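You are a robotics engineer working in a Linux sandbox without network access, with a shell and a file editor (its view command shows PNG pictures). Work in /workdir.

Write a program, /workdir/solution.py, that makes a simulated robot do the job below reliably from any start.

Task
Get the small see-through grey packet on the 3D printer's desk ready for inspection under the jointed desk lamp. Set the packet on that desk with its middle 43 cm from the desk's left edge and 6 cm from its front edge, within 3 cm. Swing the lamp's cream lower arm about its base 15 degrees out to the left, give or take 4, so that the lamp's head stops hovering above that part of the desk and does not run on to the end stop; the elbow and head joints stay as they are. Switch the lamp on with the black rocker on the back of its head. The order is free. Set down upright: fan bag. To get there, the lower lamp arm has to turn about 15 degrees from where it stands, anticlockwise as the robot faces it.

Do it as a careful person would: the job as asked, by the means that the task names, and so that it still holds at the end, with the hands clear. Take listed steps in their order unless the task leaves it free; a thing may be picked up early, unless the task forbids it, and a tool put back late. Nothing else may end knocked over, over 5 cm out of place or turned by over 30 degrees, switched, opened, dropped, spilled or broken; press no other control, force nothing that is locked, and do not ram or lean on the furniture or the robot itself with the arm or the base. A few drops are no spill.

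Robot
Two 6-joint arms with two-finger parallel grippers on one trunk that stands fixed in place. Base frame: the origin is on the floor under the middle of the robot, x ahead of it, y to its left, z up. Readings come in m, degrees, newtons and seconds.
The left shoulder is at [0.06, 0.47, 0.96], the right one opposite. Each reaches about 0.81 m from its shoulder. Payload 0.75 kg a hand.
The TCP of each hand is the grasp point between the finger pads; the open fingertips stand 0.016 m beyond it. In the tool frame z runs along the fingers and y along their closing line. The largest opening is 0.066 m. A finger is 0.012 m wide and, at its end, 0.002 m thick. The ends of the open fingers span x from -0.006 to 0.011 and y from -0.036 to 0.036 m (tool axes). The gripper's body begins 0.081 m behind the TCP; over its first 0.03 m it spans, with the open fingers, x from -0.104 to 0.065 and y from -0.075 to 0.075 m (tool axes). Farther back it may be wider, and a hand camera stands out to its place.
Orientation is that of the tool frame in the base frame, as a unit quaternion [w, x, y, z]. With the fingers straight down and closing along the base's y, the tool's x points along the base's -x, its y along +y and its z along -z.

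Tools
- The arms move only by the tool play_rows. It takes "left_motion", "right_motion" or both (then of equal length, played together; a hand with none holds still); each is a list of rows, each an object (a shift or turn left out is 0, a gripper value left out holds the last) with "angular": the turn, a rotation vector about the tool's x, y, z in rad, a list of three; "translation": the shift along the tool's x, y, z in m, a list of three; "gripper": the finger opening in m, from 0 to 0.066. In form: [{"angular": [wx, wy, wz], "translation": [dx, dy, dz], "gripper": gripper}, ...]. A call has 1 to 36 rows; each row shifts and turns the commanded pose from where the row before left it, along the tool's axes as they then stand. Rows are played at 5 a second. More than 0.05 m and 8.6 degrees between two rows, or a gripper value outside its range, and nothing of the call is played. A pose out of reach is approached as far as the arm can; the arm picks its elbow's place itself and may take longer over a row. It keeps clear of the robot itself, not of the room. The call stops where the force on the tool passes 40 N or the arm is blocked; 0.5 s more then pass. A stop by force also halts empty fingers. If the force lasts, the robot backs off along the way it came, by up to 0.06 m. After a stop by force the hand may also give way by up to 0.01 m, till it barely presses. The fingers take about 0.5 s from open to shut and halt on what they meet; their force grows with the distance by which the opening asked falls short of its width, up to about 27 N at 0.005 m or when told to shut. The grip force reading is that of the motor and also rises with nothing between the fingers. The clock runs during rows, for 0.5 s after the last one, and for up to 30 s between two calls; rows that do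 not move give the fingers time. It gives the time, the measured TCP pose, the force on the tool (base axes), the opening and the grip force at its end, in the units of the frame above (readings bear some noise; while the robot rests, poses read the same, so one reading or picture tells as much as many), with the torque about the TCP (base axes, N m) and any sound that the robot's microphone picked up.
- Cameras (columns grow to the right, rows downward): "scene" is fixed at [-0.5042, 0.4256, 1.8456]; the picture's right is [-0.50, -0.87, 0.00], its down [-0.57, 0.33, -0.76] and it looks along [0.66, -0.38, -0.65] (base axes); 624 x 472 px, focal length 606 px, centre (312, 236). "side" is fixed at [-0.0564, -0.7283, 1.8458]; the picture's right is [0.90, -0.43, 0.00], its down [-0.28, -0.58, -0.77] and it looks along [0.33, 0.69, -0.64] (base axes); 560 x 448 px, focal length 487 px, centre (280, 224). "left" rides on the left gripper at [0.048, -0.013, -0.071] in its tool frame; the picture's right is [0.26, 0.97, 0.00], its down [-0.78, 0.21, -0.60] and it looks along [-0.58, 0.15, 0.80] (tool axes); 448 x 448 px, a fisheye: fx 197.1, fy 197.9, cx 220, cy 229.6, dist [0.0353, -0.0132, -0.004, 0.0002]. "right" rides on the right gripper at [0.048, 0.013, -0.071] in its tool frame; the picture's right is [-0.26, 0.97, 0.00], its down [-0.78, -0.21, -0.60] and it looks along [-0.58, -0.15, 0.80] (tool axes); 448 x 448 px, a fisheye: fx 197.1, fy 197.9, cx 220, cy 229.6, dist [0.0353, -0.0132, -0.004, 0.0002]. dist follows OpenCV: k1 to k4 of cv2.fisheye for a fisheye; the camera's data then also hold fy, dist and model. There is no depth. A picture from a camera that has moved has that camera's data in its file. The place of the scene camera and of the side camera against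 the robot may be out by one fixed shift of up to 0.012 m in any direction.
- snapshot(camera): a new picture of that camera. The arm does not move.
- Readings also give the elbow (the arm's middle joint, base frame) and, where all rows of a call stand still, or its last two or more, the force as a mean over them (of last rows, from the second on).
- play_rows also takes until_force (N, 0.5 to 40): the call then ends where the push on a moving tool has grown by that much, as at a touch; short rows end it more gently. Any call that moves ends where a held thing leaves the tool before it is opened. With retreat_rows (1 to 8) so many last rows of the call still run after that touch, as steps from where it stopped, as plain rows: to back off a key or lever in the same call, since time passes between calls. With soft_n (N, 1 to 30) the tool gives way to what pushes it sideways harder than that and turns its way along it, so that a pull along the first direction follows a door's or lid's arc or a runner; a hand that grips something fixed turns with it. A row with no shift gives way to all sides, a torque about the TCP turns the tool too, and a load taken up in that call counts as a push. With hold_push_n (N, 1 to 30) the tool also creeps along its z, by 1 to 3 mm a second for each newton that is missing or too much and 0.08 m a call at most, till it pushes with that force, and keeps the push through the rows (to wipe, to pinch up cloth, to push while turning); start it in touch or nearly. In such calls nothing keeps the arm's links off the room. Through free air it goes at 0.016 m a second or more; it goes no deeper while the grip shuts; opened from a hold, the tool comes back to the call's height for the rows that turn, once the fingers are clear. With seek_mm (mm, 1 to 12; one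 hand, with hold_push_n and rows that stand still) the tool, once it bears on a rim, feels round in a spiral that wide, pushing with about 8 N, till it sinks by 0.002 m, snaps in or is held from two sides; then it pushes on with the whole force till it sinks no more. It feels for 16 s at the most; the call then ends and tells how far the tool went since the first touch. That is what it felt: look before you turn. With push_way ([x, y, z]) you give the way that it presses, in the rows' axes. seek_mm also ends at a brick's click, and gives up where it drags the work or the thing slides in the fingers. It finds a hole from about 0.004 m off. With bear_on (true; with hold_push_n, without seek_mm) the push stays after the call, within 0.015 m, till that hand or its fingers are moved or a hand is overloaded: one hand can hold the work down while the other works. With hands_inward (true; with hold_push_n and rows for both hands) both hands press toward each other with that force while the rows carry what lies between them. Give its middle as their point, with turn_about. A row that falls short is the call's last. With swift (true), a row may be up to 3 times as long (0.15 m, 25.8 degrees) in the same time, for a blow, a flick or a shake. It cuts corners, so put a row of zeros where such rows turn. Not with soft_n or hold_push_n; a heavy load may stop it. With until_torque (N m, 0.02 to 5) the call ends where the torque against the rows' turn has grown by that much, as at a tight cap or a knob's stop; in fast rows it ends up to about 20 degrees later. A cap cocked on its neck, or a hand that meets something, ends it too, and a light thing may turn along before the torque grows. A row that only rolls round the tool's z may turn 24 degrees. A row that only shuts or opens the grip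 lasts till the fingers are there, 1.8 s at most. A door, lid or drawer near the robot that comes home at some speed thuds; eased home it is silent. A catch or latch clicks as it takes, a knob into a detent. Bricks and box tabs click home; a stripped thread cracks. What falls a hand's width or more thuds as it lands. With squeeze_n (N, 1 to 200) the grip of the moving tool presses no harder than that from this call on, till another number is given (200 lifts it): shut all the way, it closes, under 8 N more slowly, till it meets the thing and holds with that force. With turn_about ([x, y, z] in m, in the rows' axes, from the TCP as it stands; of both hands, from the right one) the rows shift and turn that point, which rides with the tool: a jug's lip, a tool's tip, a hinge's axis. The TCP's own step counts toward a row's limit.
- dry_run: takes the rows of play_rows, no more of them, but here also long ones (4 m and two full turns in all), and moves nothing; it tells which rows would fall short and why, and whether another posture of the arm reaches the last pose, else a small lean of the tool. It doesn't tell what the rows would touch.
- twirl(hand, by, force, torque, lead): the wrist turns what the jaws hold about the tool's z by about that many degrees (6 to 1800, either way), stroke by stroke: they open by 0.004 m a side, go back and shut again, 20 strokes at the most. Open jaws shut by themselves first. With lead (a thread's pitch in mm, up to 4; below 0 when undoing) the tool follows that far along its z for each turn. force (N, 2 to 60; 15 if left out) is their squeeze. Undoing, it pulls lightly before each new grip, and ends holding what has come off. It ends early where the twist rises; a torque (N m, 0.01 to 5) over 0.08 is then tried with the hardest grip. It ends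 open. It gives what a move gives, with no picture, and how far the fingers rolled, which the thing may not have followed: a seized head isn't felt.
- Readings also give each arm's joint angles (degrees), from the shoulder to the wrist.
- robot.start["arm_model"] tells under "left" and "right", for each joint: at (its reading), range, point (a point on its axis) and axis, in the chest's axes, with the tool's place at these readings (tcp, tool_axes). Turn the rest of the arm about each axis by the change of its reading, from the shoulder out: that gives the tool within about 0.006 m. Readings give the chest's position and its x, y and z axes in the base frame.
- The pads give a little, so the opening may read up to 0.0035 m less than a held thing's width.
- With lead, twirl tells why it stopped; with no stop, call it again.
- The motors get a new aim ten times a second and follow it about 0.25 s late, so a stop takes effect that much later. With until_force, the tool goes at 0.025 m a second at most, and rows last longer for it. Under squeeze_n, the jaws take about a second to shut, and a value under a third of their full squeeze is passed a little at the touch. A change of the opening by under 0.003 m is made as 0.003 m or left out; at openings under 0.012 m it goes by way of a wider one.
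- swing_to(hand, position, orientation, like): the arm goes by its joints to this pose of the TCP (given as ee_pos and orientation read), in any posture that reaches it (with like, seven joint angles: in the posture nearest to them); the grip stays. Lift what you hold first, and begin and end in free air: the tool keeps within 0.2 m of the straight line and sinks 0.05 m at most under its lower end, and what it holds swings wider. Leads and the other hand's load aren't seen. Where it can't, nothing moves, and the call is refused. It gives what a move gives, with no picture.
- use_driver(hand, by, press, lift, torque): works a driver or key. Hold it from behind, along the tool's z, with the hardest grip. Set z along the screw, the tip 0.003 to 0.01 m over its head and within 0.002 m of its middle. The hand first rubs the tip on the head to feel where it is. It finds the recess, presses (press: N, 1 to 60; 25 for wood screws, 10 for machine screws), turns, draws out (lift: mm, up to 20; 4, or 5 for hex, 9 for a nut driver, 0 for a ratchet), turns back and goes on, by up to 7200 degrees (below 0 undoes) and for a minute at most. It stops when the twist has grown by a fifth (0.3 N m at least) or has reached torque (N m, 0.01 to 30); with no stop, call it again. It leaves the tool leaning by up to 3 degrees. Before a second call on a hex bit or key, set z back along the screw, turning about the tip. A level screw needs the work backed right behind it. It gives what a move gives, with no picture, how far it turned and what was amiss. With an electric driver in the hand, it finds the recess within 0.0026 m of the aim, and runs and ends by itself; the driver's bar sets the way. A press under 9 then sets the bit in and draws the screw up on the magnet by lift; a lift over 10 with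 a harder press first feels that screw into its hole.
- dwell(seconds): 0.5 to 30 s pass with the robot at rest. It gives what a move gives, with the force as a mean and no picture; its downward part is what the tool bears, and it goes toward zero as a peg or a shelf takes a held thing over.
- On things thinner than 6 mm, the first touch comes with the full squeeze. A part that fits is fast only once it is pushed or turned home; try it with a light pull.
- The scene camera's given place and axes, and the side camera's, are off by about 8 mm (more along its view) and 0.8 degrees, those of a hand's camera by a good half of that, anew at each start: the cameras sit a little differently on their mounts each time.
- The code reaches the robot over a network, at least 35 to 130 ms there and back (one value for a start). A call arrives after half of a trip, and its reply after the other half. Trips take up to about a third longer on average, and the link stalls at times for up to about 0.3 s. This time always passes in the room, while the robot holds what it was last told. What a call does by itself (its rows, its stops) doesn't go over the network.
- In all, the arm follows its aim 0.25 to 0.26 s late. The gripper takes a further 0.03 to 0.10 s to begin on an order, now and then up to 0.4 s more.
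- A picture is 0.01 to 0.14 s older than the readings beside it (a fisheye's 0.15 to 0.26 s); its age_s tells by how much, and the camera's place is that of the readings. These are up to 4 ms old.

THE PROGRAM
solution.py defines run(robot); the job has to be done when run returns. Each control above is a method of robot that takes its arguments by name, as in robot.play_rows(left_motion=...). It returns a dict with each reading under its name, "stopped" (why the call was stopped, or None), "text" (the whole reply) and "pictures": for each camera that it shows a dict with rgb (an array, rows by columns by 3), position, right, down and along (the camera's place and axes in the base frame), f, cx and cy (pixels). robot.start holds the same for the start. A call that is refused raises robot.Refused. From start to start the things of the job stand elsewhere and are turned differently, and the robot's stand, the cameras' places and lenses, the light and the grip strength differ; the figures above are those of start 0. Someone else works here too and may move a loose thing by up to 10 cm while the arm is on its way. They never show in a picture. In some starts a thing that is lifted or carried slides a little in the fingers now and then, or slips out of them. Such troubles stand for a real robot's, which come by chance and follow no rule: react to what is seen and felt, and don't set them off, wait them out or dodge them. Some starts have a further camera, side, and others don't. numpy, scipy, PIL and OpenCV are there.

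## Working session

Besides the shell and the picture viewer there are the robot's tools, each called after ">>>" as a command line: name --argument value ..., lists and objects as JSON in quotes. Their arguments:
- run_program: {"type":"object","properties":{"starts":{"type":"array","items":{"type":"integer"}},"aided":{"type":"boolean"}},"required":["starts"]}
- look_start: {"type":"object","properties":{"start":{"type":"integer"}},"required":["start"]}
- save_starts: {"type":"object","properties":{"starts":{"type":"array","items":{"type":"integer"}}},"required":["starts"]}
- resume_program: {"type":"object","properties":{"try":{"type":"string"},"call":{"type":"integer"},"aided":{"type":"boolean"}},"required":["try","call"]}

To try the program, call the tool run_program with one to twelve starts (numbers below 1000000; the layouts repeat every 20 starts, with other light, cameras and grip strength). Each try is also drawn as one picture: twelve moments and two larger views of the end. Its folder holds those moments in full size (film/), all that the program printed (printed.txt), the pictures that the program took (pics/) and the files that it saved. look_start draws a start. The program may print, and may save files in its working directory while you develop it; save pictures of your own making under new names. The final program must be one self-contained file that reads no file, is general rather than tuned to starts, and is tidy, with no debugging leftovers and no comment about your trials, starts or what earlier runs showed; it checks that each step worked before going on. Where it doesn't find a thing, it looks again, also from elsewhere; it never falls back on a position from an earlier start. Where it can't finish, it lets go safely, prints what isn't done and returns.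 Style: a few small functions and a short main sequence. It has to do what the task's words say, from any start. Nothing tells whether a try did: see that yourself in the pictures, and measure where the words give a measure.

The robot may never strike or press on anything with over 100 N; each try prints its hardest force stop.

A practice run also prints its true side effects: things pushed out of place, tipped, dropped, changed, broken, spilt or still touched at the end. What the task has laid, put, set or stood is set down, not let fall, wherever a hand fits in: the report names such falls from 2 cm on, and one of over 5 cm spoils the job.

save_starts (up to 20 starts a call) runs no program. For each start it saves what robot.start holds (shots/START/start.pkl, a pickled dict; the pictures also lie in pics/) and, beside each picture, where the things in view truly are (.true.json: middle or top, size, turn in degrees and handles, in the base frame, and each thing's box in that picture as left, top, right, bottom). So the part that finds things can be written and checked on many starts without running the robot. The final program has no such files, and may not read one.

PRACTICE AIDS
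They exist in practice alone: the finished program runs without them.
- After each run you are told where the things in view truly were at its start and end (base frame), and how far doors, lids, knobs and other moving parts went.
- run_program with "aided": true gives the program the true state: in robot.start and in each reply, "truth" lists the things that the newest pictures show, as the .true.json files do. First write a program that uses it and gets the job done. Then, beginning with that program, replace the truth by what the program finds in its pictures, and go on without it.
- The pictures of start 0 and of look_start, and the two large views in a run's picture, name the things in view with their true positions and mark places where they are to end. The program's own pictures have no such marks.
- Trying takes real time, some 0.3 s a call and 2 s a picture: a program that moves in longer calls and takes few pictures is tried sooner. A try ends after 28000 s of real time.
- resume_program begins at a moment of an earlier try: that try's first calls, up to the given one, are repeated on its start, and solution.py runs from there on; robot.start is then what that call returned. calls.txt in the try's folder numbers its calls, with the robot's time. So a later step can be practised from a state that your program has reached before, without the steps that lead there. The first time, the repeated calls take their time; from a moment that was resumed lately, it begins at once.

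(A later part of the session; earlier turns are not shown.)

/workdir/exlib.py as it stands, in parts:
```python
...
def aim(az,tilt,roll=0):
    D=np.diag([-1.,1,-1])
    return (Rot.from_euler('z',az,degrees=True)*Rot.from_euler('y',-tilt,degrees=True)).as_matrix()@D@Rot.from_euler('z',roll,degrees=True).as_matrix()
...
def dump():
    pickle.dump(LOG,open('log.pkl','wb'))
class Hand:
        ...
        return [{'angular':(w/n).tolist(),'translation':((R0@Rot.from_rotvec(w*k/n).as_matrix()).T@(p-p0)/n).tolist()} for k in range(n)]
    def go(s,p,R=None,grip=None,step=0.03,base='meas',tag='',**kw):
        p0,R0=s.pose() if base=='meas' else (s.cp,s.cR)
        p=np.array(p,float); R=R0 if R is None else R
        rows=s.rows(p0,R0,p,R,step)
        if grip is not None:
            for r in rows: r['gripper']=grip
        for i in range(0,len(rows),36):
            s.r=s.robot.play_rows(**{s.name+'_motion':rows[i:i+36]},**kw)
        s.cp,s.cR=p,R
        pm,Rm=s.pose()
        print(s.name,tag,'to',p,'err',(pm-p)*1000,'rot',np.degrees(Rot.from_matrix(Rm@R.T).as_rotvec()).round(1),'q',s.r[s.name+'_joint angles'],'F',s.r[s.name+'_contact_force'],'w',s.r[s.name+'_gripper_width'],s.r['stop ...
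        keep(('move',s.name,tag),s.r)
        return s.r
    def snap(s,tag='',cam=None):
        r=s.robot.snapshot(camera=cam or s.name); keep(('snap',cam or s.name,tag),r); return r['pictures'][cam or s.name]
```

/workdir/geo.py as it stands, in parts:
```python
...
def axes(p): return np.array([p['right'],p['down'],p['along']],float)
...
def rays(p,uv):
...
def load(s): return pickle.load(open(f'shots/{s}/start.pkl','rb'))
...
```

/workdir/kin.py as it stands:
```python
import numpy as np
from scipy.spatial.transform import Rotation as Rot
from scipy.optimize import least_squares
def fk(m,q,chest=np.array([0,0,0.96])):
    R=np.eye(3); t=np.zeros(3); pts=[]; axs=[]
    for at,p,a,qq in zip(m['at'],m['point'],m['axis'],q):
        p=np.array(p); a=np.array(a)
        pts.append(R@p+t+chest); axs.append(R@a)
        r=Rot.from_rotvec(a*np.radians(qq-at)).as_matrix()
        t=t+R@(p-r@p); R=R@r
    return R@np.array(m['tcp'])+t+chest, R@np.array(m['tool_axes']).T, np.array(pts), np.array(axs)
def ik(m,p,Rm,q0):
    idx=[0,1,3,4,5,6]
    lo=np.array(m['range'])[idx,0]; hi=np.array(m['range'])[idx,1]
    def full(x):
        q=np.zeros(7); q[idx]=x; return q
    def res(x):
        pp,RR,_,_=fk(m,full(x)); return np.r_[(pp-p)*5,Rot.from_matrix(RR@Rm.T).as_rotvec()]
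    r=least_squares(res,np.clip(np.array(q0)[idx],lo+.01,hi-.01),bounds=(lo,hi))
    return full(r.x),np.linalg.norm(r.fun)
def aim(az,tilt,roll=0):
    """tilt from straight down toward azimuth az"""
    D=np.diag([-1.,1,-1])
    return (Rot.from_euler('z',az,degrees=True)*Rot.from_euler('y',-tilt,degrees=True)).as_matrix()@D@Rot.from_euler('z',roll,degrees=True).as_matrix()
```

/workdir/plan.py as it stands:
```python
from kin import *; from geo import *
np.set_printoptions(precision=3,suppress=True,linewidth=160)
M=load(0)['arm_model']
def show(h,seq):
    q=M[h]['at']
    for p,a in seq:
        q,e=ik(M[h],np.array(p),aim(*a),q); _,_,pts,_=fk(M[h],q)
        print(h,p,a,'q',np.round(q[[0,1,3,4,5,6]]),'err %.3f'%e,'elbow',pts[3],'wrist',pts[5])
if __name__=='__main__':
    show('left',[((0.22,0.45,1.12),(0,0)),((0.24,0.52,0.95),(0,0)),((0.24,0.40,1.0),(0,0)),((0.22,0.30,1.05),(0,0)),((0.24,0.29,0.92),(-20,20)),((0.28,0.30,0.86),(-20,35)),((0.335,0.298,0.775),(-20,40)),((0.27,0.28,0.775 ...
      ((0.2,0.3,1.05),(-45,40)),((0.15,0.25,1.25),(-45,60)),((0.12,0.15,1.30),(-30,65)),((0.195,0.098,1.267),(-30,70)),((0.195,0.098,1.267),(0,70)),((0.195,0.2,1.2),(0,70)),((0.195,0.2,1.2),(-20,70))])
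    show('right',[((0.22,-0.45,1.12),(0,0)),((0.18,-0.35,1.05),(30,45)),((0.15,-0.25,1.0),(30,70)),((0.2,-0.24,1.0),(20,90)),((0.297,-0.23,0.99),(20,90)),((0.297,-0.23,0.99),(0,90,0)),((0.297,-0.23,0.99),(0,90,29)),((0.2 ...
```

View /workdir/view/a.png

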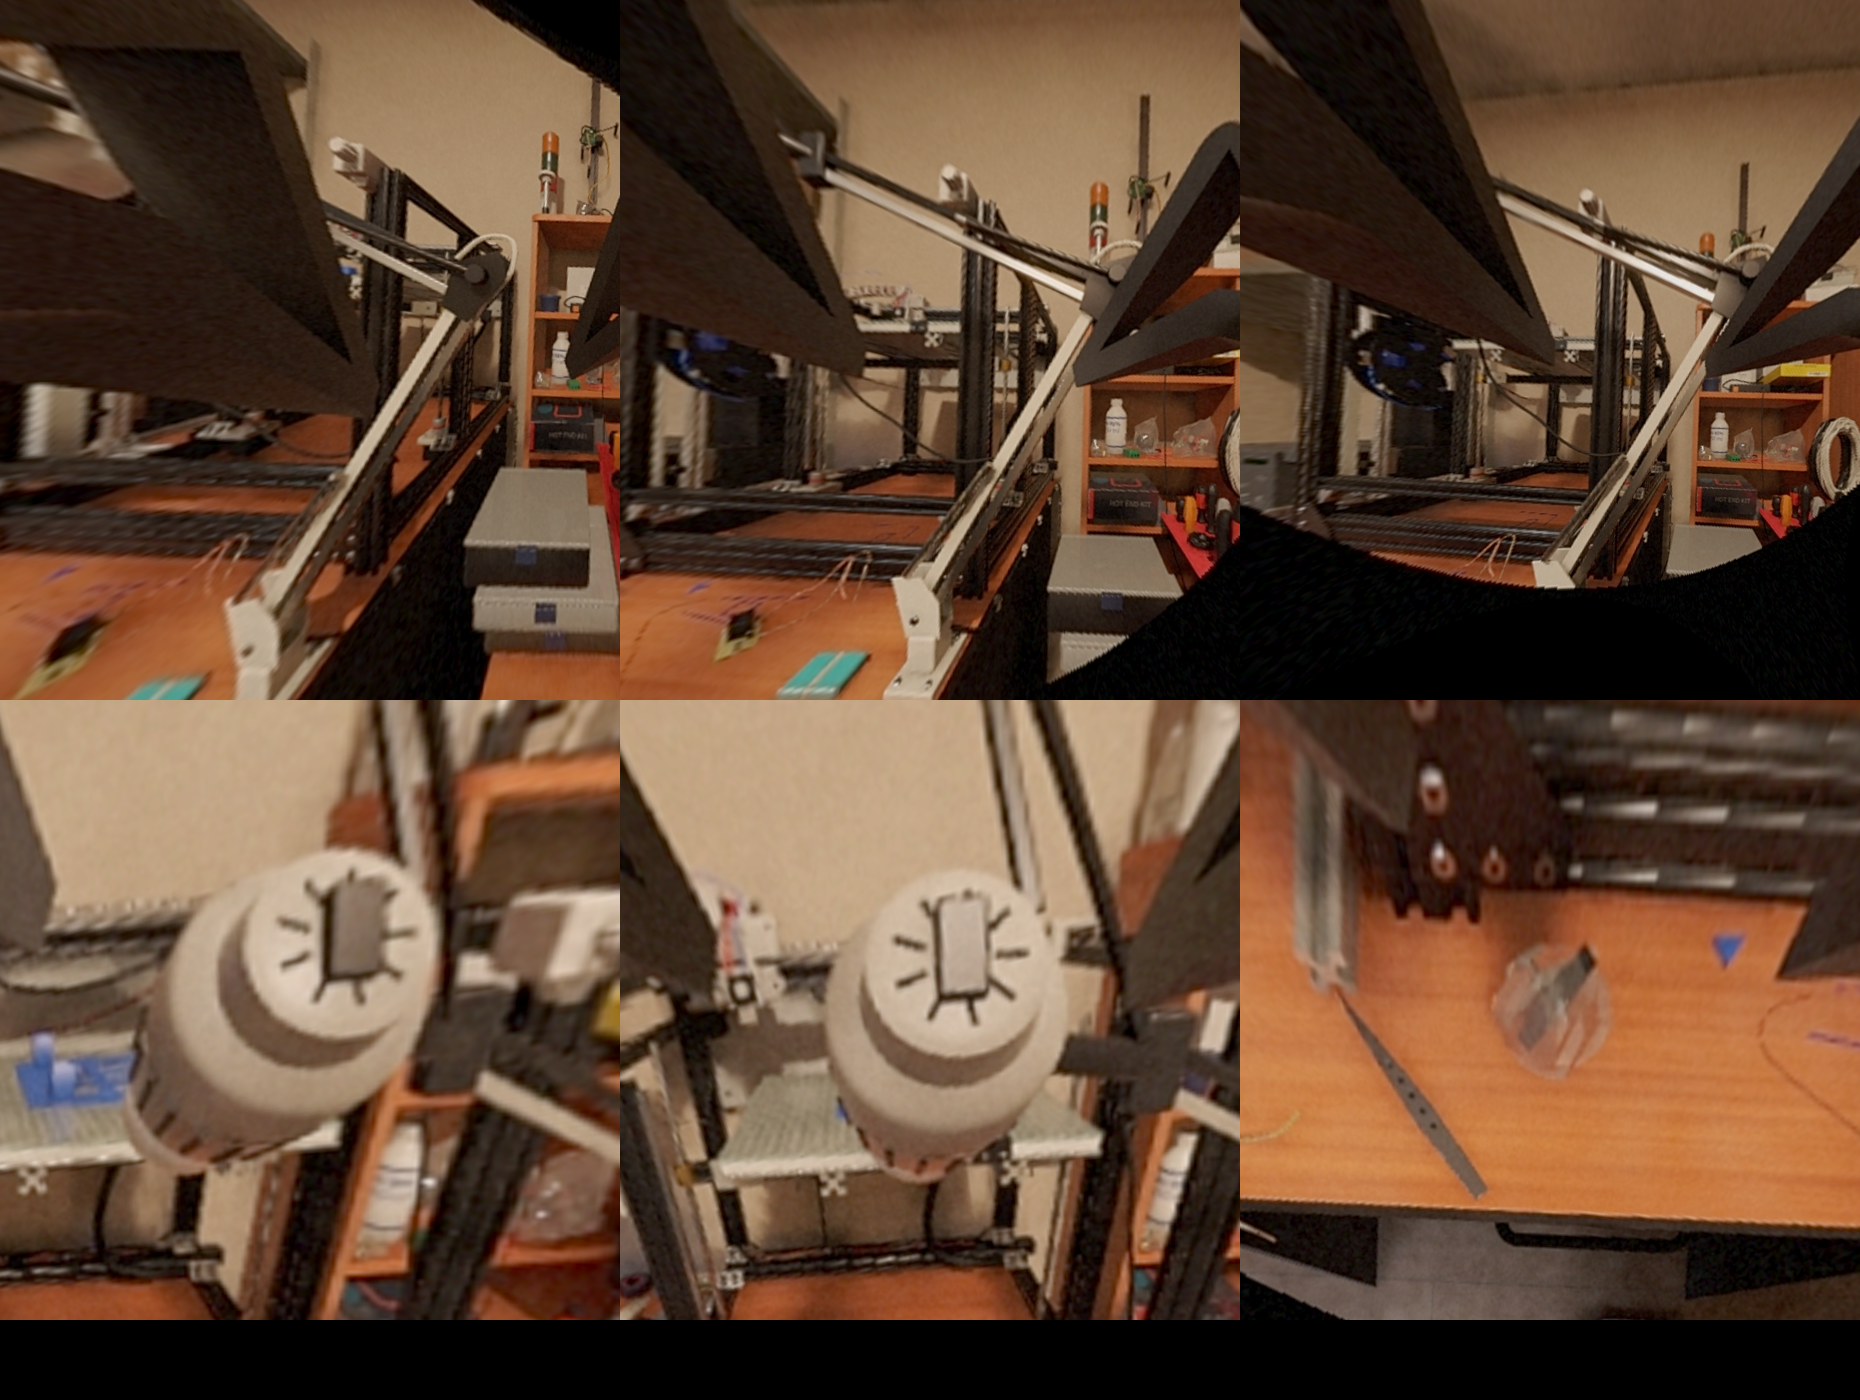

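```bash
cd /workdir; cat > ba.py <<'E'
import sys,pickle,itertools
from geo import *; from kin import *
from scipy.sparse import lil_matrix
np.set_printoptions(precision=2,suppress=True,linewidth=170)
def frames(run,cams=('left','right')):
    L=pickle.load(open(f'runs/{run}/log.pkl','rb')); out=[]; last=None
    for t,r in L:
        if 'left_ee_pos' in r: last=r
        for c,p in r.get('pictures',{}).items():
            if c in cams: out.append(dict(cam=c,p=p,r=last,tag=t[2],truth=r.get('truth')))
    return L[0][1],out
def fmask(F,cam):
    ims=np.array([cv2.cvtColor(f['p']['rgb'],cv2.COLOR_RGB2GRAY) for f in F if f['cam']==cam]).astype(float)
    m=np.zeros((448,448),np.uint8); cv2.circle(m,(220,229),215,255,-1); m[405:]=0
    polys=[np.array([(0,180),(165,165),(165,200),(100,350),(60,400),(0,400)]),np.array([(275,195),(448,250),(448,400),(300,400),(275,250)])]
    for q in polys:
        if cam=='right': q=np.c_[440-q[:,0],q[:,1]]
        cv2.fillPoly(m,[q.astype(np.int32)],0)
    return m
def tracks(F):
    sift=cv2.SIFT_create(contrastThreshold=0.015)
    for f in F:
        g=cv2.cvtColor(f['p']['rgb'],cv2.COLOR_RGB2GRAY); g=(255*(g/255.)**0.6).astype(np.uint8)
        k,d=sift.detectAndCompute(g,fmask(F,f['cam'])); f['uv']=np.array([x.pt for x in k])-0.25; d=np.sqrt(d/d.sum(1,keepdims=True)); f['d']=d; f['ray']=rays(f['p'],f['uv'])
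    M=[]
    for i,j in itertools.combinations(range(len(F)),2):
        a,b=F[i],F[j]; D=2-2*a['d']@b['d'].T; o=np.argsort(D,1); n=np.arange(len(D))
        ok=(D[n,o[:,0]]<0.55*D[n,o[:,1]])&(D.argmin(0)[o[:,0]]==n)
        for u in n[ok]: M.append((i,u,j,o[u,0]))
    return np.array(M)
if __name__=='__main__':
    st,F=frames(sys.argv[1]); M=tracks(F); print(len(M))
    uvi=np.array([F[i]['uv'][u] for i,u,j,v in M]); ri=np.array([F[i]['ray'][u] for i,u,j,v in M]); rj=np.array([F[j]['ray'][v] for i,u,j,v in M])
    C=np.array([f['p']['position'] for f in F]); I=M[:,0]; J=M[:,2]
    anch=[]
    for k,f in enumerate(F):
        T=f['truth']
        if k==0 and T is not None: print(type(T), T.keys() if isinstance(T,dict) else T[0])
    pickle.dump((st,F,M),open('ba.pkl','wb'))
E
python3 ba.py 002_start0; python3 -c "
import pickle
st,F,M=pickle.load(open('ba.pkl','rb'))
print(F[5]['truth'])
import numpy as np
n=len(F); A=np.zeros((n,n),int)
for i,u,j,v in M: A[i,j]+=1
print([f['cam'][0]+f['tag'] for f in F]); print(A)
" | cut -c1-1500
```

```text
2116
<class 'list'> {'name': 'fan bag', 'centre': [0.335, 0.298, 0.773], 'size': [0.044, 0.044, 0.046], 'yaw': 141.0, 'tilt': 0, 'foot_top_z': [0.75, 0.796]}
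[{'name': 'fan bag', 'centre': [0.335, 0.298, 0.773], 'size': [0.044, 0.044, 0.046], 'yaw': 141.0, 'tilt': 0, 'foot_top_z': [0.75, 0.796]}, {'name': 'printer desk', 'top': [0.313, 0.15, 0.75], 'size': [0.48, 0.116], 'yaw': -90.0}, {'name': 'lower lamp arm', 'centre': [0.297, -0.214, 0.962], 'moves': 'turns', 'axis': [1.0, 0.0, 0.0], 'pivot': [0.297, -0.128, 0.802], 'now': 8.0, 'shut_open': [-12.0, 25.0]}, {'name': 'desk lamp switch', 'centre': [0.195, 0.098, 1.267], 'handles': [[0.192, 0.098, 1.268]], 'moves': 'turns', 'axis': [0.02, 1.0, 0.0], 'pivot': [0.197, 0.098, 1.266], 'now': -12.0, 'shut_open': [-12.0, 12.0]}, {'name': 'left belt knob', 'centre': [0.346, 0.335, 1.247], 'handles': [[0.346, 0.335, 1.247]], 'moves': 'turns', 'axis': [1.0, 0.0, 0.0], 'pivot': [0.354, 0.335, 1.247], 'now': 180.0, 'shut_open': [0.0, 270.0]}, {'name': 'desk lamp head', 'centre': [0.257, 0.093, 1.228], 'handles': [[0.235, 0.07, 1.306]], 'moves': 'turns', 'axis': [1.0, 0.0, 0.0], 'pivot': [0.297, -0.011, 1.217], 'now': -0.0, 'shut_open': [-35.0, 35.0]}, {'name': 'tweezers leg', 'centre': [0.29, 0.355, 0.755], 'moves': 'turns', 'axis': [0.63, -0.78, 0.0], 'pivot': [0.256, 0.328, 0.751], 'now': 4.2, 'shut_open': [0.0, 4.0]}, {'name': 'steel tweezers', 'centre': [0.297, 0.361, 0.751], 'size': [0.105, 0.01, 0.001], 'yaw': -141.0, 'tilt': 0, 'foot_top_z': [0.75, 0.751]}, {'name': 'thin brown wire', 'centre': [0.305, 0.142, 0.75], 'size': [0.11, 0.103, 0.001], 'yaw': -90.0, 'tilt': 0, 'foot_top_z': 
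['r', 'l', 'l0', 'l1', 'l2', 'l3', 'l4', 'l5', 'l6', 'l7', 'l8', 'l9', 'l10', 'r0', 'r1', 'r2', 'r3']
[[  0   5  11   2  10   5  10   5   1   5   2   4   3  91  11   4   6]
 [  0   0  98  37  27  16   9   8  11  18   6   6   7   6   8   6   3]
 [  0   0   0  72  63  40  14  12  13  26  11   1   9   6   9   9   7]
 [  0   0   0   0  64  23  16  11  12  19   3   4   4   6   5   5   2]
 [  0   0   0   0   0  24  26  13  19  36   7   4   1   3   6   3  11]
 [  0   0   0   0   0   0  60  26  16  27  17   5   5   7   7   3   5]
 [  0   0   0   0   0   0   0  29  21  22  11  11   9   7   3   8   4]
 [  0   0   0   0   0   0   0   0 106  35   6   7   2   6   6   3   6]
 [  0   0   0   0   0   0   0   0   0  26  12   6   4   3   6   6   5]
 [  0   0   0   0   0   0   0   0   0   0  34   6   9   3   3   6   4]
 [  0   0   0   0   0   0   0   0   0   0   0  45  17   7   5   8   6]
 [  0   0   0   0   0   0   0   0   0   0   0   0  86   0   7   5  10]
 [  0   0   0   0   0   0   0   0   0   0   0   0   0   5   7   6   2]
 [  0   0   0   0   0   0   0   0   0   0   0   0   0   0  16   3   6]
 [  0   0   0   0   0   0   0   0   0   0   0   0   0   0   0  39  15]
 [  0   0   0   0   0   0   0   0   0   0   0   0   0   0   0   0 148]
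 [  0   0   0   0   0   0   0   0   0   0   0   0   0   0   0   0   0]]
```

```bash
cd /workdir; cat > ba2.py <<'E'
import pickle,sys
from geo import *; from kin import *
np.set_printoptions(precision=2,suppress=True,linewidth=170)
st,F,M=pickle.load(open('ba.pkl','rb'))
ri=np.array([F[i]['ray'][u] for i,u,j,v in M]); rj=np.array([F[j]['ray'][v] for i,u,j,v in M]); I=M[:,0]; J=M[:,2]
C0=np.array([f['p']['position'] for f in F])
TP=np.array([f['r'][f['cam']+'_ee_pos'] for f in F]); TR=np.array([Rot.from_quat(f['r'][f['cam']+'_orientation'],scalar_first=True).as_matrix() for f in F])
def epi(dR,C,sel):
    a=np.einsum('nij,nj->ni',dR[I[sel]],ri[sel]); b=np.einsum('nij,nj->ni',dR[J[sel]],rj[sel]); t=C[J[sel]]-C[I[sel]]; t/=np.linalg.norm(t,axis=1)[:,None]
    n1=np.cross(t,a); n2=np.cross(t,b)
    return (n1*b).sum(1)/np.sqrt((n1**2).sum(1)+(n2**2).sum(1)+1e-9)*197
def free(x):
    x=x.reshape(-1,6); dR=Rot.from_rotvec(x[:,:3]).as_matrix()
    return dR, TP+x[:,3:]+np.einsum('nij,nj->ni',dR,C0-TP)
def toolm(x):
    x=x.reshape(2,6); k=np.array([f['cam']=='right' for f in F]).astype(int)
    dR=Rot.from_rotvec(np.einsum('nij,nj->ni',TR,x[k,:3])).as_matrix()
    return dR, TP+np.einsum('nij,nj->ni',TR,x[k,3:])+np.einsum('nij,nj->ni',dR,C0-TP)
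AX=[];PT=[]
for f in F:
    _,_,pts,axs=fk(st['arm_model'][f['cam']],f['r'][f['cam']+'_joint angles']); AX.append(axs[[0,1,3,4,5,6]]); PT.append(pts[[0,1,3,4,5,6]])
AX=np.array(AX);PT=np.array(PT)
def jointm(x):
    x=x.reshape(2,12); k=np.array([f['cam']=='right' for f in F]).astype(int)
    w=np.einsum('nj,njk->nk',x[k,:6],AX)+np.einsum('nij,nj->ni',TR,x[k,6:9])
    dC=np.einsum('nj,njk->nk',x[k,:6],np.cross(AX,C0[:,None]-PT))+np.einsum('nij,nj->ni',TR,x[k,9:])
    return Rot.from_rotvec(w).as_matrix(), C0+dC
def fit(model,sig,x0=None):
    x=np.zeros(len(sig)) if x0 is None else x0
    for th in [25,10,4,2,1.5]:
        sel=np.abs(epi(*model(x),np.ones(len(M),bool)))<th*2
        x=least_squares(lambda x:np.r_[epi(*model(x),sel)/0.5,x/sig],x,loss='cauchy',f_scale=th,x_scale=sig).x
    e=epi(*model(x),np.ones(len(M),bool)); print(model.__name__,'inl',(np.abs(e)<1).sum(),'med',np.median(np.abs(e[np.abs(e)<3])))
    return x
d=np.radians
x=fit(toolm,np.tile([d(4)]*3+[0.006]*3,2)); print(np.degrees(x.reshape(2,6)[:,:3]),x.reshape(2,6)[:,3:]*1000)
dR,C=toolm(x)
x=fit(jointm,np.tile([d(1)]*3+[d(3)]*3+[d(.5)]*3+[0.004]*3,2)); print(np.degrees(x.reshape(2,12)[:,:9]),x.reshape(2,12)[:,9:]*1000)
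x0=np.c_[Rot.from_matrix(dR).as_rotvec(),np.zeros((len(F),3))].ravel()
x=fit(free,np.tile([d(4)]*3+[0.004]*3,len(F)),x0).reshape(-1,6)
for f,y,R in zip(F,x,TR): print(f['cam'],f['tag'],'base',np.degrees(y[:3]),'tool',np.degrees(R.T@y[:3]),y[3:]*1000)
E
python3 ba2.py
```

```text
toolm inl 294 med 1.4003334028332377
[[ 6.67  1.01 -1.26]
 [ 1.43 -0.6   4.62]] [[ 22.8   17.15  -2.25]
 [  0.71  11.92 -35.15]]
jointm inl 867 med 0.7119986409554968
[[-0.53 -2.48  2.85  4.49 -1.04 -1.85 -0.34  0.07  0.  ]
 [ 3.32  1.39 -7.65 -4.49  4.54 -0.83 -4.15  3.21 -0.03]] [[-10.21  26.73 -36.68]
 [  1.01 -65.33 -78.14]]
free inl 1274 med 0.2738799139921103
right  base [ 4.08 -3.23 -0.7 ] tool [-4.1  -3.22  0.67] [  0.51 -67.69  -7.11]
left  base [-4.56 -2.23 -2.63] tool [ 4.54 -2.23  2.67] [-4.9  -0.56  1.09]
left 0 base [-4.63 -1.74 -2.38] tool [ 4.61 -1.74  2.4 ] [ 1.98 -1.26  1.89]
left 1 base [-4.12 -3.17 -0.26] tool [ 4.13 -3.17  0.2 ] [ 7.79 -6.14  3.53]
left 2 base [-4.45 -0.53 -0.16] tool [ 4.45 -0.51  0.14] [ 1.7   2.07 -4.11]
left 3 base [-3.48  0.97 -0.71] tool [3.48 0.97 0.69] [-4.89  1.82 -1.89]
left 4 base [-3.15  1.06  0.32] tool [ 3.14  1.06 -0.34] [-3.   -0.48  7.57]
left 5 base [-1.21  1.39  2.26] tool [ 0.77  0.94 -2.65] [-0.49 -1.64 -1.76]
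left 6 base [-1.05  0.48  2.22] tool [ 0.09  0.11 -2.49] [0.46 1.72 2.86]
left 7 base [-0.51  1.5   0.07] tool [ 1.06  0.71 -0.94] [ 0.14 -0.58 -6.23]
left 8 base [ 3.98  2.8  -1.89] tool [1.26 4.77 1.69] [-0.97  7.03 -1.48]
left 9 base [ 3.45  0.6  -2.88] tool [1.54 2.19 3.65] [ 29.09  31.74 -48.24]
left 10 base [ 2.72  2.24 -4.63] tool [3.33 2.63 3.98] [ 30.01  43.4  -43.89]
right 0 base [ 3.91 -3.46 -0.89] tool [-3.91 -3.47  0.86] [ 25.12 -66.37   2.08]
right 1 base [ 2.94 -0.4  -1.1 ] tool [-0.89 -1.8   2.44] [ 7.06 -4.46 -2.68]
right 2 base [ 4.09 -0.38  0.84] tool [-1.95 -2.33  2.88] [-1.87 -1.73  5.44]
right 3 base [ 3.73 -0.32  3.12] tool [-3.64 -1.62  2.8 ] [-10.33   4.67   1.98]
```

```bash
cd /workdir; python3 - <<'E'
s=open('ba2.py').read()
s=s.replace("""        x=least_squares(lambda x:np.r_[epi(*model(x),sel)/0.5,x/sig],x,loss='cauchy',f_scale=th,x_scale=sig).x""",
"""        def rob(e): return np.sign(e)*th*np.sqrt(np.log1p((e/th)**2))
        x=least_squares(lambda x:np.r_[rob(epi(*model(x),sel)/0.5),x/sig],x,x_scale=sig).x""")
s=s.replace("st,F,M=pickle.load(open('ba.pkl','rb'))","""st,F,M=pickle.load(open('ba.pkl','rb'))
keep=np.zeros(len(M),bool)
for i,j in set(map(tuple,M[:,[0,2]])):
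    k=np.where((M[:,0]==i)&(M[:,2]==j))[0]
    if len(k)<14: continue
    ua=np.array([F[i]['uv'][u] for u in M[k,1]]); ub=np.array([F[j]['uv'][u] for u in M[k,3]])
    k=k[np.linalg.norm(ua-ub,axis=1)>2]
    a=np.array([F[i]['ray'][u] for u in M[k,1]])@axes(F[i]['p']).T; b=np.array([F[j]['ray'][u] for u in M[k,3]])@axes(F[j]['p']).T
    if len(k)<10: continue
    E,m=cv2.findEssentialMat(a[:,:2]/a[:,2:],b[:,:2]/b[:,2:],np.eye(3),cv2.RANSAC,0.999,1.5/197)
    if m.sum()>=12: keep[k[m.ravel()>0]]=True
M=M[keep]; print(len(M))""")
open('ba2.py','w').write(s)
E
python3 ba2.py
```

```text
1048
toolm inl 338 med 0.9167563404845219
[[10.04  0.9   4.76]
 [ 4.21 -0.49 -0.83]] [[ 22.67   9.87   3.75]
 [-32.43   4.63  21.68]]
jointm inl 618 med 0.7175623434985594
[[-1.12 -1.25  1.68  4.49 -0.7  -1.62 -0.89 -0.24 -0.11]
 [-0.22 -1.11 -1.29 -3.4   1.42 -2.01 -2.19 -1.51 -0.04]] [[  1.52   9.6  -20.98]
 [  2.29   0.78 -14.47]]
free inl 998 med 0.2034262479270916
right  base [-0.44 -0.16  0.69] tool [ 0.44 -0.16 -0.69] [-0.2  -1.13 -0.25]
left  base [-4.75 -0.29 -0.81] tool [ 4.74 -0.3   0.85] [0.64 3.28 2.23]
left 0 base [-4.78  0.02 -0.53] tool [4.78 0.03 0.56] [ 3.12 -0.65  4.81]
left 1 base [-4.27 -1.43  1.56] tool [ 4.25 -1.43 -1.62] [ 1.64 -4.17  3.69]
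left 2 base [-4.55  1.23  1.67] tool [ 4.54  1.26 -1.68] [ 0.61  2.51 -3.29]
left 3 base [-3.72  2.64  1.18] tool [ 3.71  2.66 -1.19] [-2.01  0.72 -0.08]
left 4 base [-3.47  2.83  2.16] tool [ 3.44  2.85 -2.18] [-0.89 -1.45  7.78]
left 5 base [-1.41  3.54  4.12] tool [ 1.04  2.93 -4.67] [ 0.38 -2.44 -1.7 ]
left 6 base [-0.94  2.37  4.21] tool [-0.25  1.94 -4.51] [-0.37  0.92  0.64]
left 7 base [-1.22  2.58  1.81] tool [ 0.96  1.   -3.08] [-0.04  0.84 -8.12]
left 8 base [3.41 3.51 0.52] tool [-0.37  4.9  -0.3 ] [-2.4   0.94 -3.6 ]
left 9 base [4.68 3.13 1.61] tool [-2.39  5.11  1.6 ] [-1.31 -0.83 -1.6 ]
left 10 base [4.03 4.6  0.39] tool [-1.54  5.29  2.68] [ 0.62  0.33 -0.76]
right 0 base [-0.4  -0.05  0.93] tool [ 0.4  -0.05 -0.92] [0.2  1.13 0.25]
right 1 base [-1.12 -1.58 -2.92] tool [ 3.3  -0.81  0.83] [ 2.52 -0.23 -1.21]
right 2 base [-0.34 -1.1  -1.04] tool [ 1.26 -0.8  -0.43] [-3.06  3.3   1.6 ]
right 3 base [-0.57 -0.39  2.41] tool [-2.25 -0.2  -1.07] [ 0.53 -3.07 -0.39]
```

```bash
cd /workdir; python3 - <<'E'
from plan import *
for x,y in [(0.27,0.28),(0.345,0.29),(0.395,0.34),(0.32,0.34),(0.31,0.22),(0.36,0.27),(0.30,0.39),(0.3,0.19)]:
  for az,t in [(0,20),(0,35),(0,45),(10,35),(-10,45)]:
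    q,e=ik(M['left'],np.array([x,y,0.775]),aim(az,t),[50,10,0,145,-90,30,120]); _,_,pts,_=fk(M['left'],q)
    print((x,y),(az,t),np.round(q[[0,1,3,4,5,6]]),'%.3f'%e,pts[5])
print()
for d in [(0,0),(0.05,0.05),(0,0.05)]:
  for az,t,ro in [(0,90,29),(0,90,-29),(0,70,-29),(20,70,-25),(20,70,25),(30,60,25),(0,70,25)]:
    R=aim(az,t,ro); q,e=ik(M['right'],np.array([0.297+d[0],-0.245+d[1],1.01]),R,[80,0,0,145,-90,80,120]); _,_,pts,_=fk(M['right'],q)
    print(d,(az,t,ro),np.round(q[[0,1,3,4,5,6]]),'%.3f'%e,pts[5],'y.arm',R[:,1]@np.array([0,-0.485,0.875]))
E
```

```text
(0.27, 0.28) (0, 20) [ 53.  12. 145. -58.  19. 108.] 0.000 [0.202 0.28  0.963]
(0.27, 0.28) (0, 35) [ 63.  17. 150. -97.  31. 156.] 0.000 [0.155 0.28  0.939]
(0.27, 0.28) (0, 45) [  70.   22.  151. -104.   43.  171.] 0.000 [0.129 0.28  0.916]
(0.27, 0.28) (10, 35) [ 65.  18. 146. -81.  34. 152.] 0.000 [0.157 0.26  0.939]
(0.27, 0.28) (-10, 45) [  67.   21.  155. -119.   43.  175.] 0.013 [0.132 0.302 0.918]
(0.345, 0.29) (0, 20) [ 40.  17. 136. -48.  17.  85.] 0.000 [0.277 0.29  0.963]
(0.345, 0.29) (0, 35) [  47.   19.  143. -106.   26.  149.] 0.000 [0.23  0.29  0.939]
(0.345, 0.29) (0, 45) [  51.   24.  146. -119.   39.  167.] 0.000 [0.204 0.29  0.916]
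(0.345, 0.29) (10, 35) [ 49.  20. 139. -89.  30. 143.] 0.000 [0.232 0.27  0.939]
(0.345, 0.29) (-10, 45) [  47.   23.  149. -137.   39.  172.] 0.000 [0.206 0.315 0.916]
(0.395, 0.34) (0, 20) [ 26.  19. 133. -39.  14.  63.] 0.000 [0.327 0.34  0.963]
(0.395, 0.34) (0, 35) [  31.   20.  141. -124.   21.  152.] 0.000 [0.28  0.34  0.939]
(0.395, 0.34) (0, 45) [  34.   24.  145. -138.   36.  169.] 0.000 [0.254 0.34  0.916]
(0.395, 0.34) (10, 35) [  34.   21.  139. -104.   24.  143.] 0.000 [0.282 0.32  0.939]
(0.395, 0.34) (-10, 45) [  28.   23.  147. -158.   36.  175.] 0.000 [0.256 0.365 0.916]
(0.32, 0.34) (0, 20) [ 34.  12. 146. -66.  12.  98.] 0.000 [0.252 0.34  0.963]
(0.32, 0.34) (0, 35) [  42.   16.  153. -125.   28.  164.] 0.000 [0.205 0.34  0.939]
(0.32, 0.34) (0, 45) [  48.   21.  156. -128.   42.  175.] 0.021 [0.181 0.337 0.919]
(0.32, 0.34) (10, 35) [  46.   16.  150. -105.   29.  158.] 0.000 [0.207 0.32  0.939]
(0.32, 0.34) (-10, 45) [  42.   20.  158. -144.   42.  175.] 0.048 [0.185 0.356 0.923]
(0.31, 0.22) (0, 20) [ 54.  20. 130. -43.  24.  92.] 0.000 [0.242 0.22  0.963]
(0.31, 0.22) (0, 35) [ 62.  22. 135. -83.  31. 138.] 0.000 [0.195 0.22  0.939]
(0.31, 0.22) (0, 45) [ 66.  26. 137. -96.  41. 156.] 0.000 [0.169 0.22  0.916]
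(0.31, 0.22) (10, 35) [ 63.  24. 131. -70.  36. 136.] 0.000 [0.197 0.2   0.939]
(0.31, 0.22) (-10, 45) [  64.   25.  141. -112.   38.  162.] 0.000 [0.171 0.245 0.916]
(0.36, 0.27) (0, 20) [ 41.  20. 131. -42.  19.  80.] 0.000 [0.292 0.27  0.963]
(0.36, 0.27) (0, 35) [ 47.  21. 138. -99.  25. 141.] 0.000 [0.245 0.27  0.939]
(0.36, 0.27) (0, 45) [  52.   25.  141. -114.   37.  161.] 0.000 [0.219 0.27  0.916]
(0.36, 0.27) (10, 35) [ 50.  23. 134. -83.  30. 137.] 0.000 [0.247 0.25  0.939]
(0.36, 0.27) (-10, 45) [  47.   24.  144. -133.   36.  168.] 0.000 [0.221 0.295 0.916]
(0.3, 0.39) (0, 20) [ 25.   8. 155. -96.   8. 120.] 0.000 [0.232 0.39  0.963]
(0.3, 0.39) (0, 35) [  33.   13.  162. -143.   31.  175.] 0.005 [0.186 0.389 0.939]
(0.3, 0.39) (0, 45) [  40.   16.  163. -135.   42.  175.] 0.088 [0.169 0.377 0.931]
(0.3, 0.39) (10, 35) [  38.   14.  160. -124.   31.  171.] 0.000 [0.187 0.37  0.939]
(0.3, 0.39) (-10, 45) [  32.   16.  166. -154.   44.  175.] 0.102 [0.17  0.401 0.932]
(0.3, 0.19) (0, 20) [ 58.  22. 126. -39.  27.  93.] 0.000 [0.232 0.19  0.963]
(0.3, 0.19) (0, 35) [ 66.  24. 130. -75.  33. 133.] 0.000 [0.185 0.19  0.939]
(0.3, 0.19) (0, 45) [ 71.  28. 132. -88.  42. 151.] 0.000 [0.159 0.19  0.916]
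(0.3, 0.19) (10, 35) [ 67.  26. 126. -64.  38. 132.] 0.000 [0.187 0.17  0.939]
(0.3, 0.19) (-10, 45) [  68.   26.  137. -103.   38.  156.] 0.000 [0.161 0.215 0.916]

(0, 0) (0, 90, 29) [ 81.   0. 146. -98.  85. 175.] 0.006 [ 0.097 -0.245  1.011] y.arm 1.7859752938019502e-05
(0, 0) (0, 90, -29) [ 81.   0. 146. -98.  85. 118.] 0.000 [ 0.097 -0.245  1.01 ] y.arm -0.8483989756781518
(0, 0) (0, 70, -29) [ 78. -12. 141. -81.  68.  96.] 0.000 [ 0.109 -0.245  1.078] y.arm -0.822816077765171
(0, 0) (20, 70, -25) [ 69. -24. 151. -97.  46.  97.] 0.000 [ 0.121 -0.309  1.078] y.arm -0.7365635444335947
(0, 0) (20, 70, 25) [ 69. -24. 151. -97.  46. 147.] 0.000 [ 0.121 -0.309  1.078] y.arm -0.08953767301637759
(0, 0) (30, 60, 25) [ 58. -31. 148. -77.  24. 116.] 0.000 [ 0.147 -0.331  1.11 ] y.arm -0.11166358241410343
(0, 0) (0, 70, 25) [ 78. -12. 141. -81.  68. 150.] 0.000 [ 0.109 -0.245  1.078] y.arm -0.0920694224915603
(0.05, 0.05) (0, 90, 29) [  72.    9.  133. -104.   79.  173.] 0.000 [ 0.147 -0.195  1.01 ] y.arm 1.7859752938019502e-05
(0.05, 0.05) (0, 90, -29) [  72.    9.  133. -104.   79.  115.] 0.000 [ 0.147 -0.195  1.01 ] y.arm -0.8483989756781518
(0.05, 0.05) (0, 70, -29) [ 70.  -1. 128. -85.  63.  94.] 0.000 [ 0.159 -0.195  1.078] y.arm -0.822816077765171
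(0.05, 0.05) (20, 70, -25) [  62.  -10.  139. -105.   41.  101.] 0.000 [ 0.171 -0.259  1.078] y.arm -0.7365635444335947
(0.05, 0.05) (20, 70, 25) [  62.  -10.  139. -105.   41.  151.] 0.000 [ 0.171 -0.259  1.078] y.arm -0.08953767301637759
(0.05, 0.05) (30, 60, 25) [ 54. -16. 137. -87.  21. 124.] 0.000 [ 0.197 -0.281  1.11 ] y.arm -0.11166358241410343
(0.05, 0.05) (0, 70, 25) [ 70.  -1. 128. -85.  62. 148.] 0.000 [ 0.159 -0.195  1.078] y.arm -0.0920694224915603
(0, 0.05) (0, 90, 29) [ 82.   7. 136. -96.  85. 172.] 0.000 [ 0.097 -0.195  1.01 ] y.arm 1.7859752938019502e-05
(0, 0.05) (0, 90, -29) [ 82.   7. 136. -96.  85. 114.] 0.000 [ 0.097 -0.195  1.01 ] y.arm -0.8483989756781518
(0, 0.05) (0, 70, -29) [ 80.  -3. 131. -80.  70.  95.] 0.000 [ 0.109 -0.195  1.078] y.arm -0.822816077765171
(0, 0.05) (20, 70, -25) [ 74. -14. 143. -96.  50.  99.] 0.000 [ 0.121 -0.259  1.078] y.arm -0.7365635444335947
(0, 0.05) (20, 70, 25) [ 74. -14. 143. -96.  50. 149.] 0.000 [ 0.121 -0.259  1.078] y.arm -0.08953767301637759
(0, 0.05) (30, 60, 25) [ 65. -21. 141. -82.  30. 125.] 0.000 [ 0.147 -0.281  1.11 ] y.arm -0.11166358241410343
(0, 0.05) (0, 70, 25) [ 80.  -3. 131. -80.  70. 149.] 0.000 [ 0.109 -0.195  1.078] y.arm -0.0920694224915603
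```

```bash
cd /workdir; python3 - <<'E'
s=open('exlib.py').read()
s=s.replace("step=0.03,base='meas',tag='',**kw):","step=0.03,base='cmd',tag='',still=2,**kw):")
s=s.replace("        if grip is not None:","        rows+=[{'translation':[0,0,0]} for _ in range(still)]\n        if grip is not None:")
s=s.replace("list(s.r.get('pictures',{})))","s.r[s.name+'_finger_force'],[l for l in s.r['text'].split('\\n') if not l.startswith(('left','right','chest','time'))])")
s+='''
TR={}
def upd(r):
    for t in r.get('truth') or []: TR[t['name']]=t
def tell(r,*names):
    upd(r)
    for n in names:
        t=TR.get(n,{}); print('   truth',n,{k:t[k] for k in ('centre','now','tilt','yaw','foot_top_z') if k in t})
'''
s=s.replace("keep(('snap',cam or s.name,tag),r);","keep(('snap',cam or s.name,tag),r); upd(r);")
open('exlib.py','w').write(s)
E
cat > ex2.py <<'E'
LAMP=('lower lamp arm','upper lamp arm','desk lamp head','desk lamp switch')
def run(robot):
    keep(('start','',''),robot.start); upd(robot.start)
    L=Hand(robot,'left'); R=Hand(robot,'right')
    try:
        c=np.array(TR['fan bag']['centre']); piv=np.array(TR['lower lamp arm']['pivot']); goal=piv+[0.013,0.348,0]; goal[2]=c[2]
        L.go((0.22,0.44,1.08),aim(0,0)); L.snap('a')
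        A=aim(10,40); z=A[:,2]
        L.go((0.24,0.32,0.95),aim(10,20)); L.snap('b')
        for d in (0.10,0.05,0.0):
            L.go(c-d*z,A,tag=f'pre{d}',step=0.02); L.snap(f'pre{d}'); tell(L.r,'fan bag')
        L.snap('grasp','scene'); L.snap('grasp','side')
        L.go(c,A,grip=0.0,squeeze_n=8,tag='shut'); L.snap('shut'); tell(L.r,'fan bag')
        up=np.array([0,0,0.02])
        L.go(c+up,A,step=0.01,tag='lift'); L.snap('lift'); tell(L.r,'fan bag')
        L.go(goal+up,A,step=0.015,tag='carry'); L.snap('carry'); tell(L.r,'fan bag')
        L.go(goal,A,step=0.005,tag='down'); L.snap('down'); tell(L.r,'fan bag')
        L.go(goal,A,grip=0.066,tag='open'); L.snap('open'); tell(L.r,'fan bag')
        L.go(goal-0.1*z,A,tag='back',step=0.02); L.snap('back'); tell(L.r,'fan bag')
        L.go((0.2,0.3,1.05),aim(0,30),grip=0.0); L.snap('c')
        L.go((0.13,0.25,1.25),aim(-10,60)); L.snap('d')
        sw=np.array(TR['desk lamp switch']['centre']); A=aim(0,65); z=A[:,2]; x=A[:,0]
        t=sw+0.006*np.array([0.5,0,0.866])-0.016*z
        for d in (0.08,0.05,0.03,0.015,0.008,0.004,0,-0.003,-0.006,-0.009):
            L.go(t-d*z,A,tag=f'sw{d}',step=0.02); L.snap(f'sw{d}'); tell(L.r,*LAMP)
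            if TR['desk lamp switch']['now']>0: break
        L.go(t-0.05*z,A,tag='off',step=0.02); L.snap('off'); tell(L.r,*LAMP)
        L.snap('on','scene')
        L.go((0.12,0.40,1.25),aim(-20,50)); L.snap('e')
        R.go((0.22,-0.45,1.12),aim(0,0))
        def at(a,r=0.23): 
            a=np.radians(a); return piv+r*np.array([0,-np.sin(a),np.cos(a)])
        def ori(a): return Rot.from_euler('x',a,degrees=True).as_matrix()@aim(0,70)
        a0=29
        R.go(at(a0)-0.15*ori(a0)[:,2],ori(a0),tag='look'); R.snap('look')
        R.go(at(a0)-0.06*ori(a0)[:,2],ori(a0),tag='near'); R.snap('near')
        R.go(at(a0),ori(a0),tag='at',step=0.015); R.snap('at'); tell(R.r,*LAMP)
        R.go(at(a0),ori(a0),grip=0,squeeze_n=15,tag='shut'); R.snap('shut'); tell(R.r,*LAMP)
        for a in (26,23,20,17,14):
            R.go(at(a),ori(a),step=0.005,tag=f'a{a}'); R.snap(f'a{a}'); tell(R.r,*LAMP)
        R.go(at(a),ori(a),grip=0.066,tag='open'); R.snap('open'); tell(R.r,*LAMP)
        R.go(at(a)-0.1*ori(a)[:,2],ori(a),step=0.02); R.snap('back')
        R.go(at(a0)-0.15*ori(a0)[:,2],ori(a0),tag='look'); R.snap('look'); tell(R.r,*LAMP)
        L.snap('end'); L.snap('end','scene')
    finally: dump()
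E
cat exlib.py ex2.py > solution.py
```

```text
(no output)
```

>>> run_program --starts '[0]' --aided true

```text
start 0: the program ran to its end; ended at 74 s after 80 calls; force stops 0; side effects: none; picture: runs/003_start0/film.png
truly, at the start (base frame, m): fan bag middle [0.335, 0.298, 0.773], turned 141.0 degrees; printer desk top [0.313, 0.15, 0.75], turned -90.0 degrees; lower lamp arm middle [0.297, -0.214, 0.962], turned to 8.0 degrees (shut -12.0, open 25.0); desk lamp switch middle [0.195, 0.098, 1.267], turned to -12.0 degrees (shut -12.0, open 12.0); left belt knob middle [0.346, 0.335, 1.247], turned to 180.0 degrees (shut 0.0, open 270.0); printer power switch middle [0.475, 0.393, 1.152], turned to 12.0 degrees (shut -12.0, open 12.0); mounted spool middle [0.575, 0.47, 1.097], turned to -0.0 degrees (shut 0.0, open 360.0); blue filament middle [0.584, 0.423, 1.148]; remote control middle [0.575, 0.606, 1.194], turned -90.0 degrees; upper lamp arm middle [0.297, -0.124, 1.165], turned to -8.0 degrees (shut -10.0, open 40.0); red screwdriver middle [0.365, -0.48, 0.747], turned -90.0 degrees; long red screwdriver middle [0.412, -0.48, 0.734], turned -60.0 degrees; right belt knob middle [0.347, -0.11, 1.247], turned to 180.0 degrees (shut 0.0, open 270.0); desk lamp head middle [0.257, 0.093, 1.228], turned to -0.0 degrees (shut -35.0, open 35.0); joystick module middle [0.34, 0.454, 0.779], turned -118.0 degrees; grey screwdriver middle [0.413, -0.524, 0.732], turned -30.0 degrees
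truly, at the end (base frame, m): fan bag middle [0.278, 0.293, 0.773], turned 152.0 degrees; printer desk top [0.313, 0.15, 0.75], turned -90.0 degrees; lower lamp arm middle [0.297, -0.167, 0.98], turned to -7.8 degrees (shut -12.0, open 25.0); desk lamp switch middle [0.196, 0.217, 1.186], turned to 12.0 degrees (shut -12.0, open 12.0); desk lamp head middle [0.257, 0.201, 1.149], turned to 0.6 degrees (shut -35.0, open 35.0); left belt knob middle [0.346, 0.335, 1.247], turned to 180.0 degrees (shut 0.0, open 270.0); lamp flex middle [0.299, -0.012, 1.005]; upper lamp arm middle [0.297, -0.025, 1.148], turned to -8.6 degrees (shut -10.0, open 40.0); right belt knob middle [0.347, -0.11, 1.247], turned to 180.0 degrees (shut 0.0, open 270.0); printer power switch middle [0.475, 0.393, 1.152], turned to 12.0 degrees (shut -12.0, open 12.0); teal battery pack middle [0.282, -0.055, 0.756], turned -86.0 degrees; red screwdriver middle [0.365, -0.48, 0.747], turned -90.0 degrees; long red screwdriver middle [0.412, -0.48, 0.734], turned -60.0 degrees
truly, parts that move: lower lamp arm turns from -12 (shut) to 25 (open) degrees: 8 at the start, -7.8 to 8 on the way, -7.8 at the end; desk lamp switch turns from -12 (shut) to 12 (open) degrees: -12 at the start, -12 to 12 on the way, 12 at the end; left belt knob turns from 0 (shut) to 270 (open) degrees: 180 at the start, 180 to 180 on the way, 180 at the end; printer power switch turns from -12 (shut) to 12 (open) degrees: 12 at the start, 12 to 12 on the way, 12 at the end; mounted spool turns from 0 (shut) to 360 (open) degrees: -0 at the start, -0 to -0 on the way, -0 at the end; upper lamp arm turns from -10 (shut) to 40 (open) degrees: -8 at the start, -8.6 to -8 on the way, -8.6 at the end; right belt knob turns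 from 0 (shut) to 270 (open) degrees: 180 at the start, 180 to 180 on the way, 180 at the end; desk lamp head turns from -35 (shut) to 35 (open) degrees: -0 at the start, -0.5 to 0.9 on the way, 0.6 at the end
2    -8.7354 -5.1293] rot [-0.1  0.3 -1.3] q [77.9, -10.0, 0.0, 138.6, -85.2, 64.5, 145.7] F [-1.3, -17.3, -3.3] w 0.0255 None t 65.5 13.5 []
   truth lower lamp arm {'centre': [0.297, -0.187, 0.974], 'now': -1.5}
   truth upper lamp arm {'centre': [0.297, -0.064, 1.158], 'now': -8.5}
   truth desk lamp head {'centre': [0.257, 0.161, 1.183], 'now': 0.7}
   truth desk lamp switch {'centre': [0.196, 0.172, 1.222], 'now': 12.0}
right a17 to [ 0.297  -0.1952  1.022 ] err [ 1.4    -7.9545 -5.1501] rot [-0.2  0.5 -1.4] q [78.6, -7.9, 0.0, 135.1, -82.9, 65.7, 140.5] F [-1.7, -17.7, -2.9] w 0.0255 None t 67.1 13.3 []
   truth lower lamp arm {'centre': [0.297, -0.177, 0.977], 'now': -4.8}
   truth upper lamp arm {'centre': [0.297, -0.043, 1.153], 'now': -8.6}
   truth desk lamp head {'centre': [0.257, 0.183, 1.166], 'now': 0.7}
   truth desk lamp switch {'centre': [0.196, 0.196, 1.204], 'now': 12.0}
right a14 to [ 0.297  -0.1836  1.0252] err [ 1.2   -7.858 -5.168] rot [-0.2  0.6 -1.4] q [79.2, -5.9, 0.0, 131.9, -81.4, 67.0, 136.3] F [-2.2, -17.7, -4.1] w 0.0255 None t 68.8 12.9 []
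   truth lower lamp arm {'centre': [0.297, -0.167, 0.98], 'now': -7.8}
   truth upper lamp arm {'centre': [0.297, -0.025, 1.148], 'now': -8.6}
   truth desk lamp head {'centre': [0.257, 0.201, 1.149], 'now': 0.6}
   truth desk lamp switch {'centre': [0.196, 0.217, 1.186], 'now': 12.0}
right open to [ 0.297  -0.1836  1.0252] err [ 0.3   -3.758 -1.868] rot [-0.4 -0.3 -0.2] q [79.6, -5.8, 0.0, 131.7, -82.3, 67.0, 136.1] F [-0.7, -9.0, 0.3] w 0.0655 None t 70.2 0.0 []
   truth lower lamp arm {'centre': [0.297, -0.167, 0.98], 'now': -7.8}
   truth upper lamp arm {'centre': [0.297, -0.025, 1.148], 'now': -8.6}
   truth desk lamp head {'centre': [0.257, 0.201, 1.149], 'now': 0.6}
   truth desk lamp switch {'centre': [0.196, 0.217, 1.186], 'now': 12.0}
right  to [ 0.203  -0.1919  1.0584] err [ 0.7693 -0.4837 -7.7541] rot [-1.7 -0.9  0.2] q [99.7, -9.9, 0.0, 130.2, -71.3, 84.9, 133.2] F [1.8, 1.8, -7.4] w 0.0655 None t 72.6 0.1 []
right look to [ 0.156  -0.2644  1.048 ] err [-0.5461  1.3784 -2.3332] rot [-0.8 -0.9  0.3] q [118.1, -22.4, 0.0, 143.8, -66.2, 95.9, 155.0] F [-2.4, 12.2, -1.4] w 0.0655 None t 74.3 0.0 []
   truth lower lamp arm {'centre': [0.297, -0.167, 0.98], 'now': -7.8}
   truth upper lamp arm {'centre': [0.297, -0.025, 1.148], 'now': -8.6}
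   truth desk lamp head {'centre': [0.257, 0.201, 1.149], 'now': 0.6}
   truth desk lamp switch {'centre': [0.196, 0.217, 1.186], 'now': 12.0}
```

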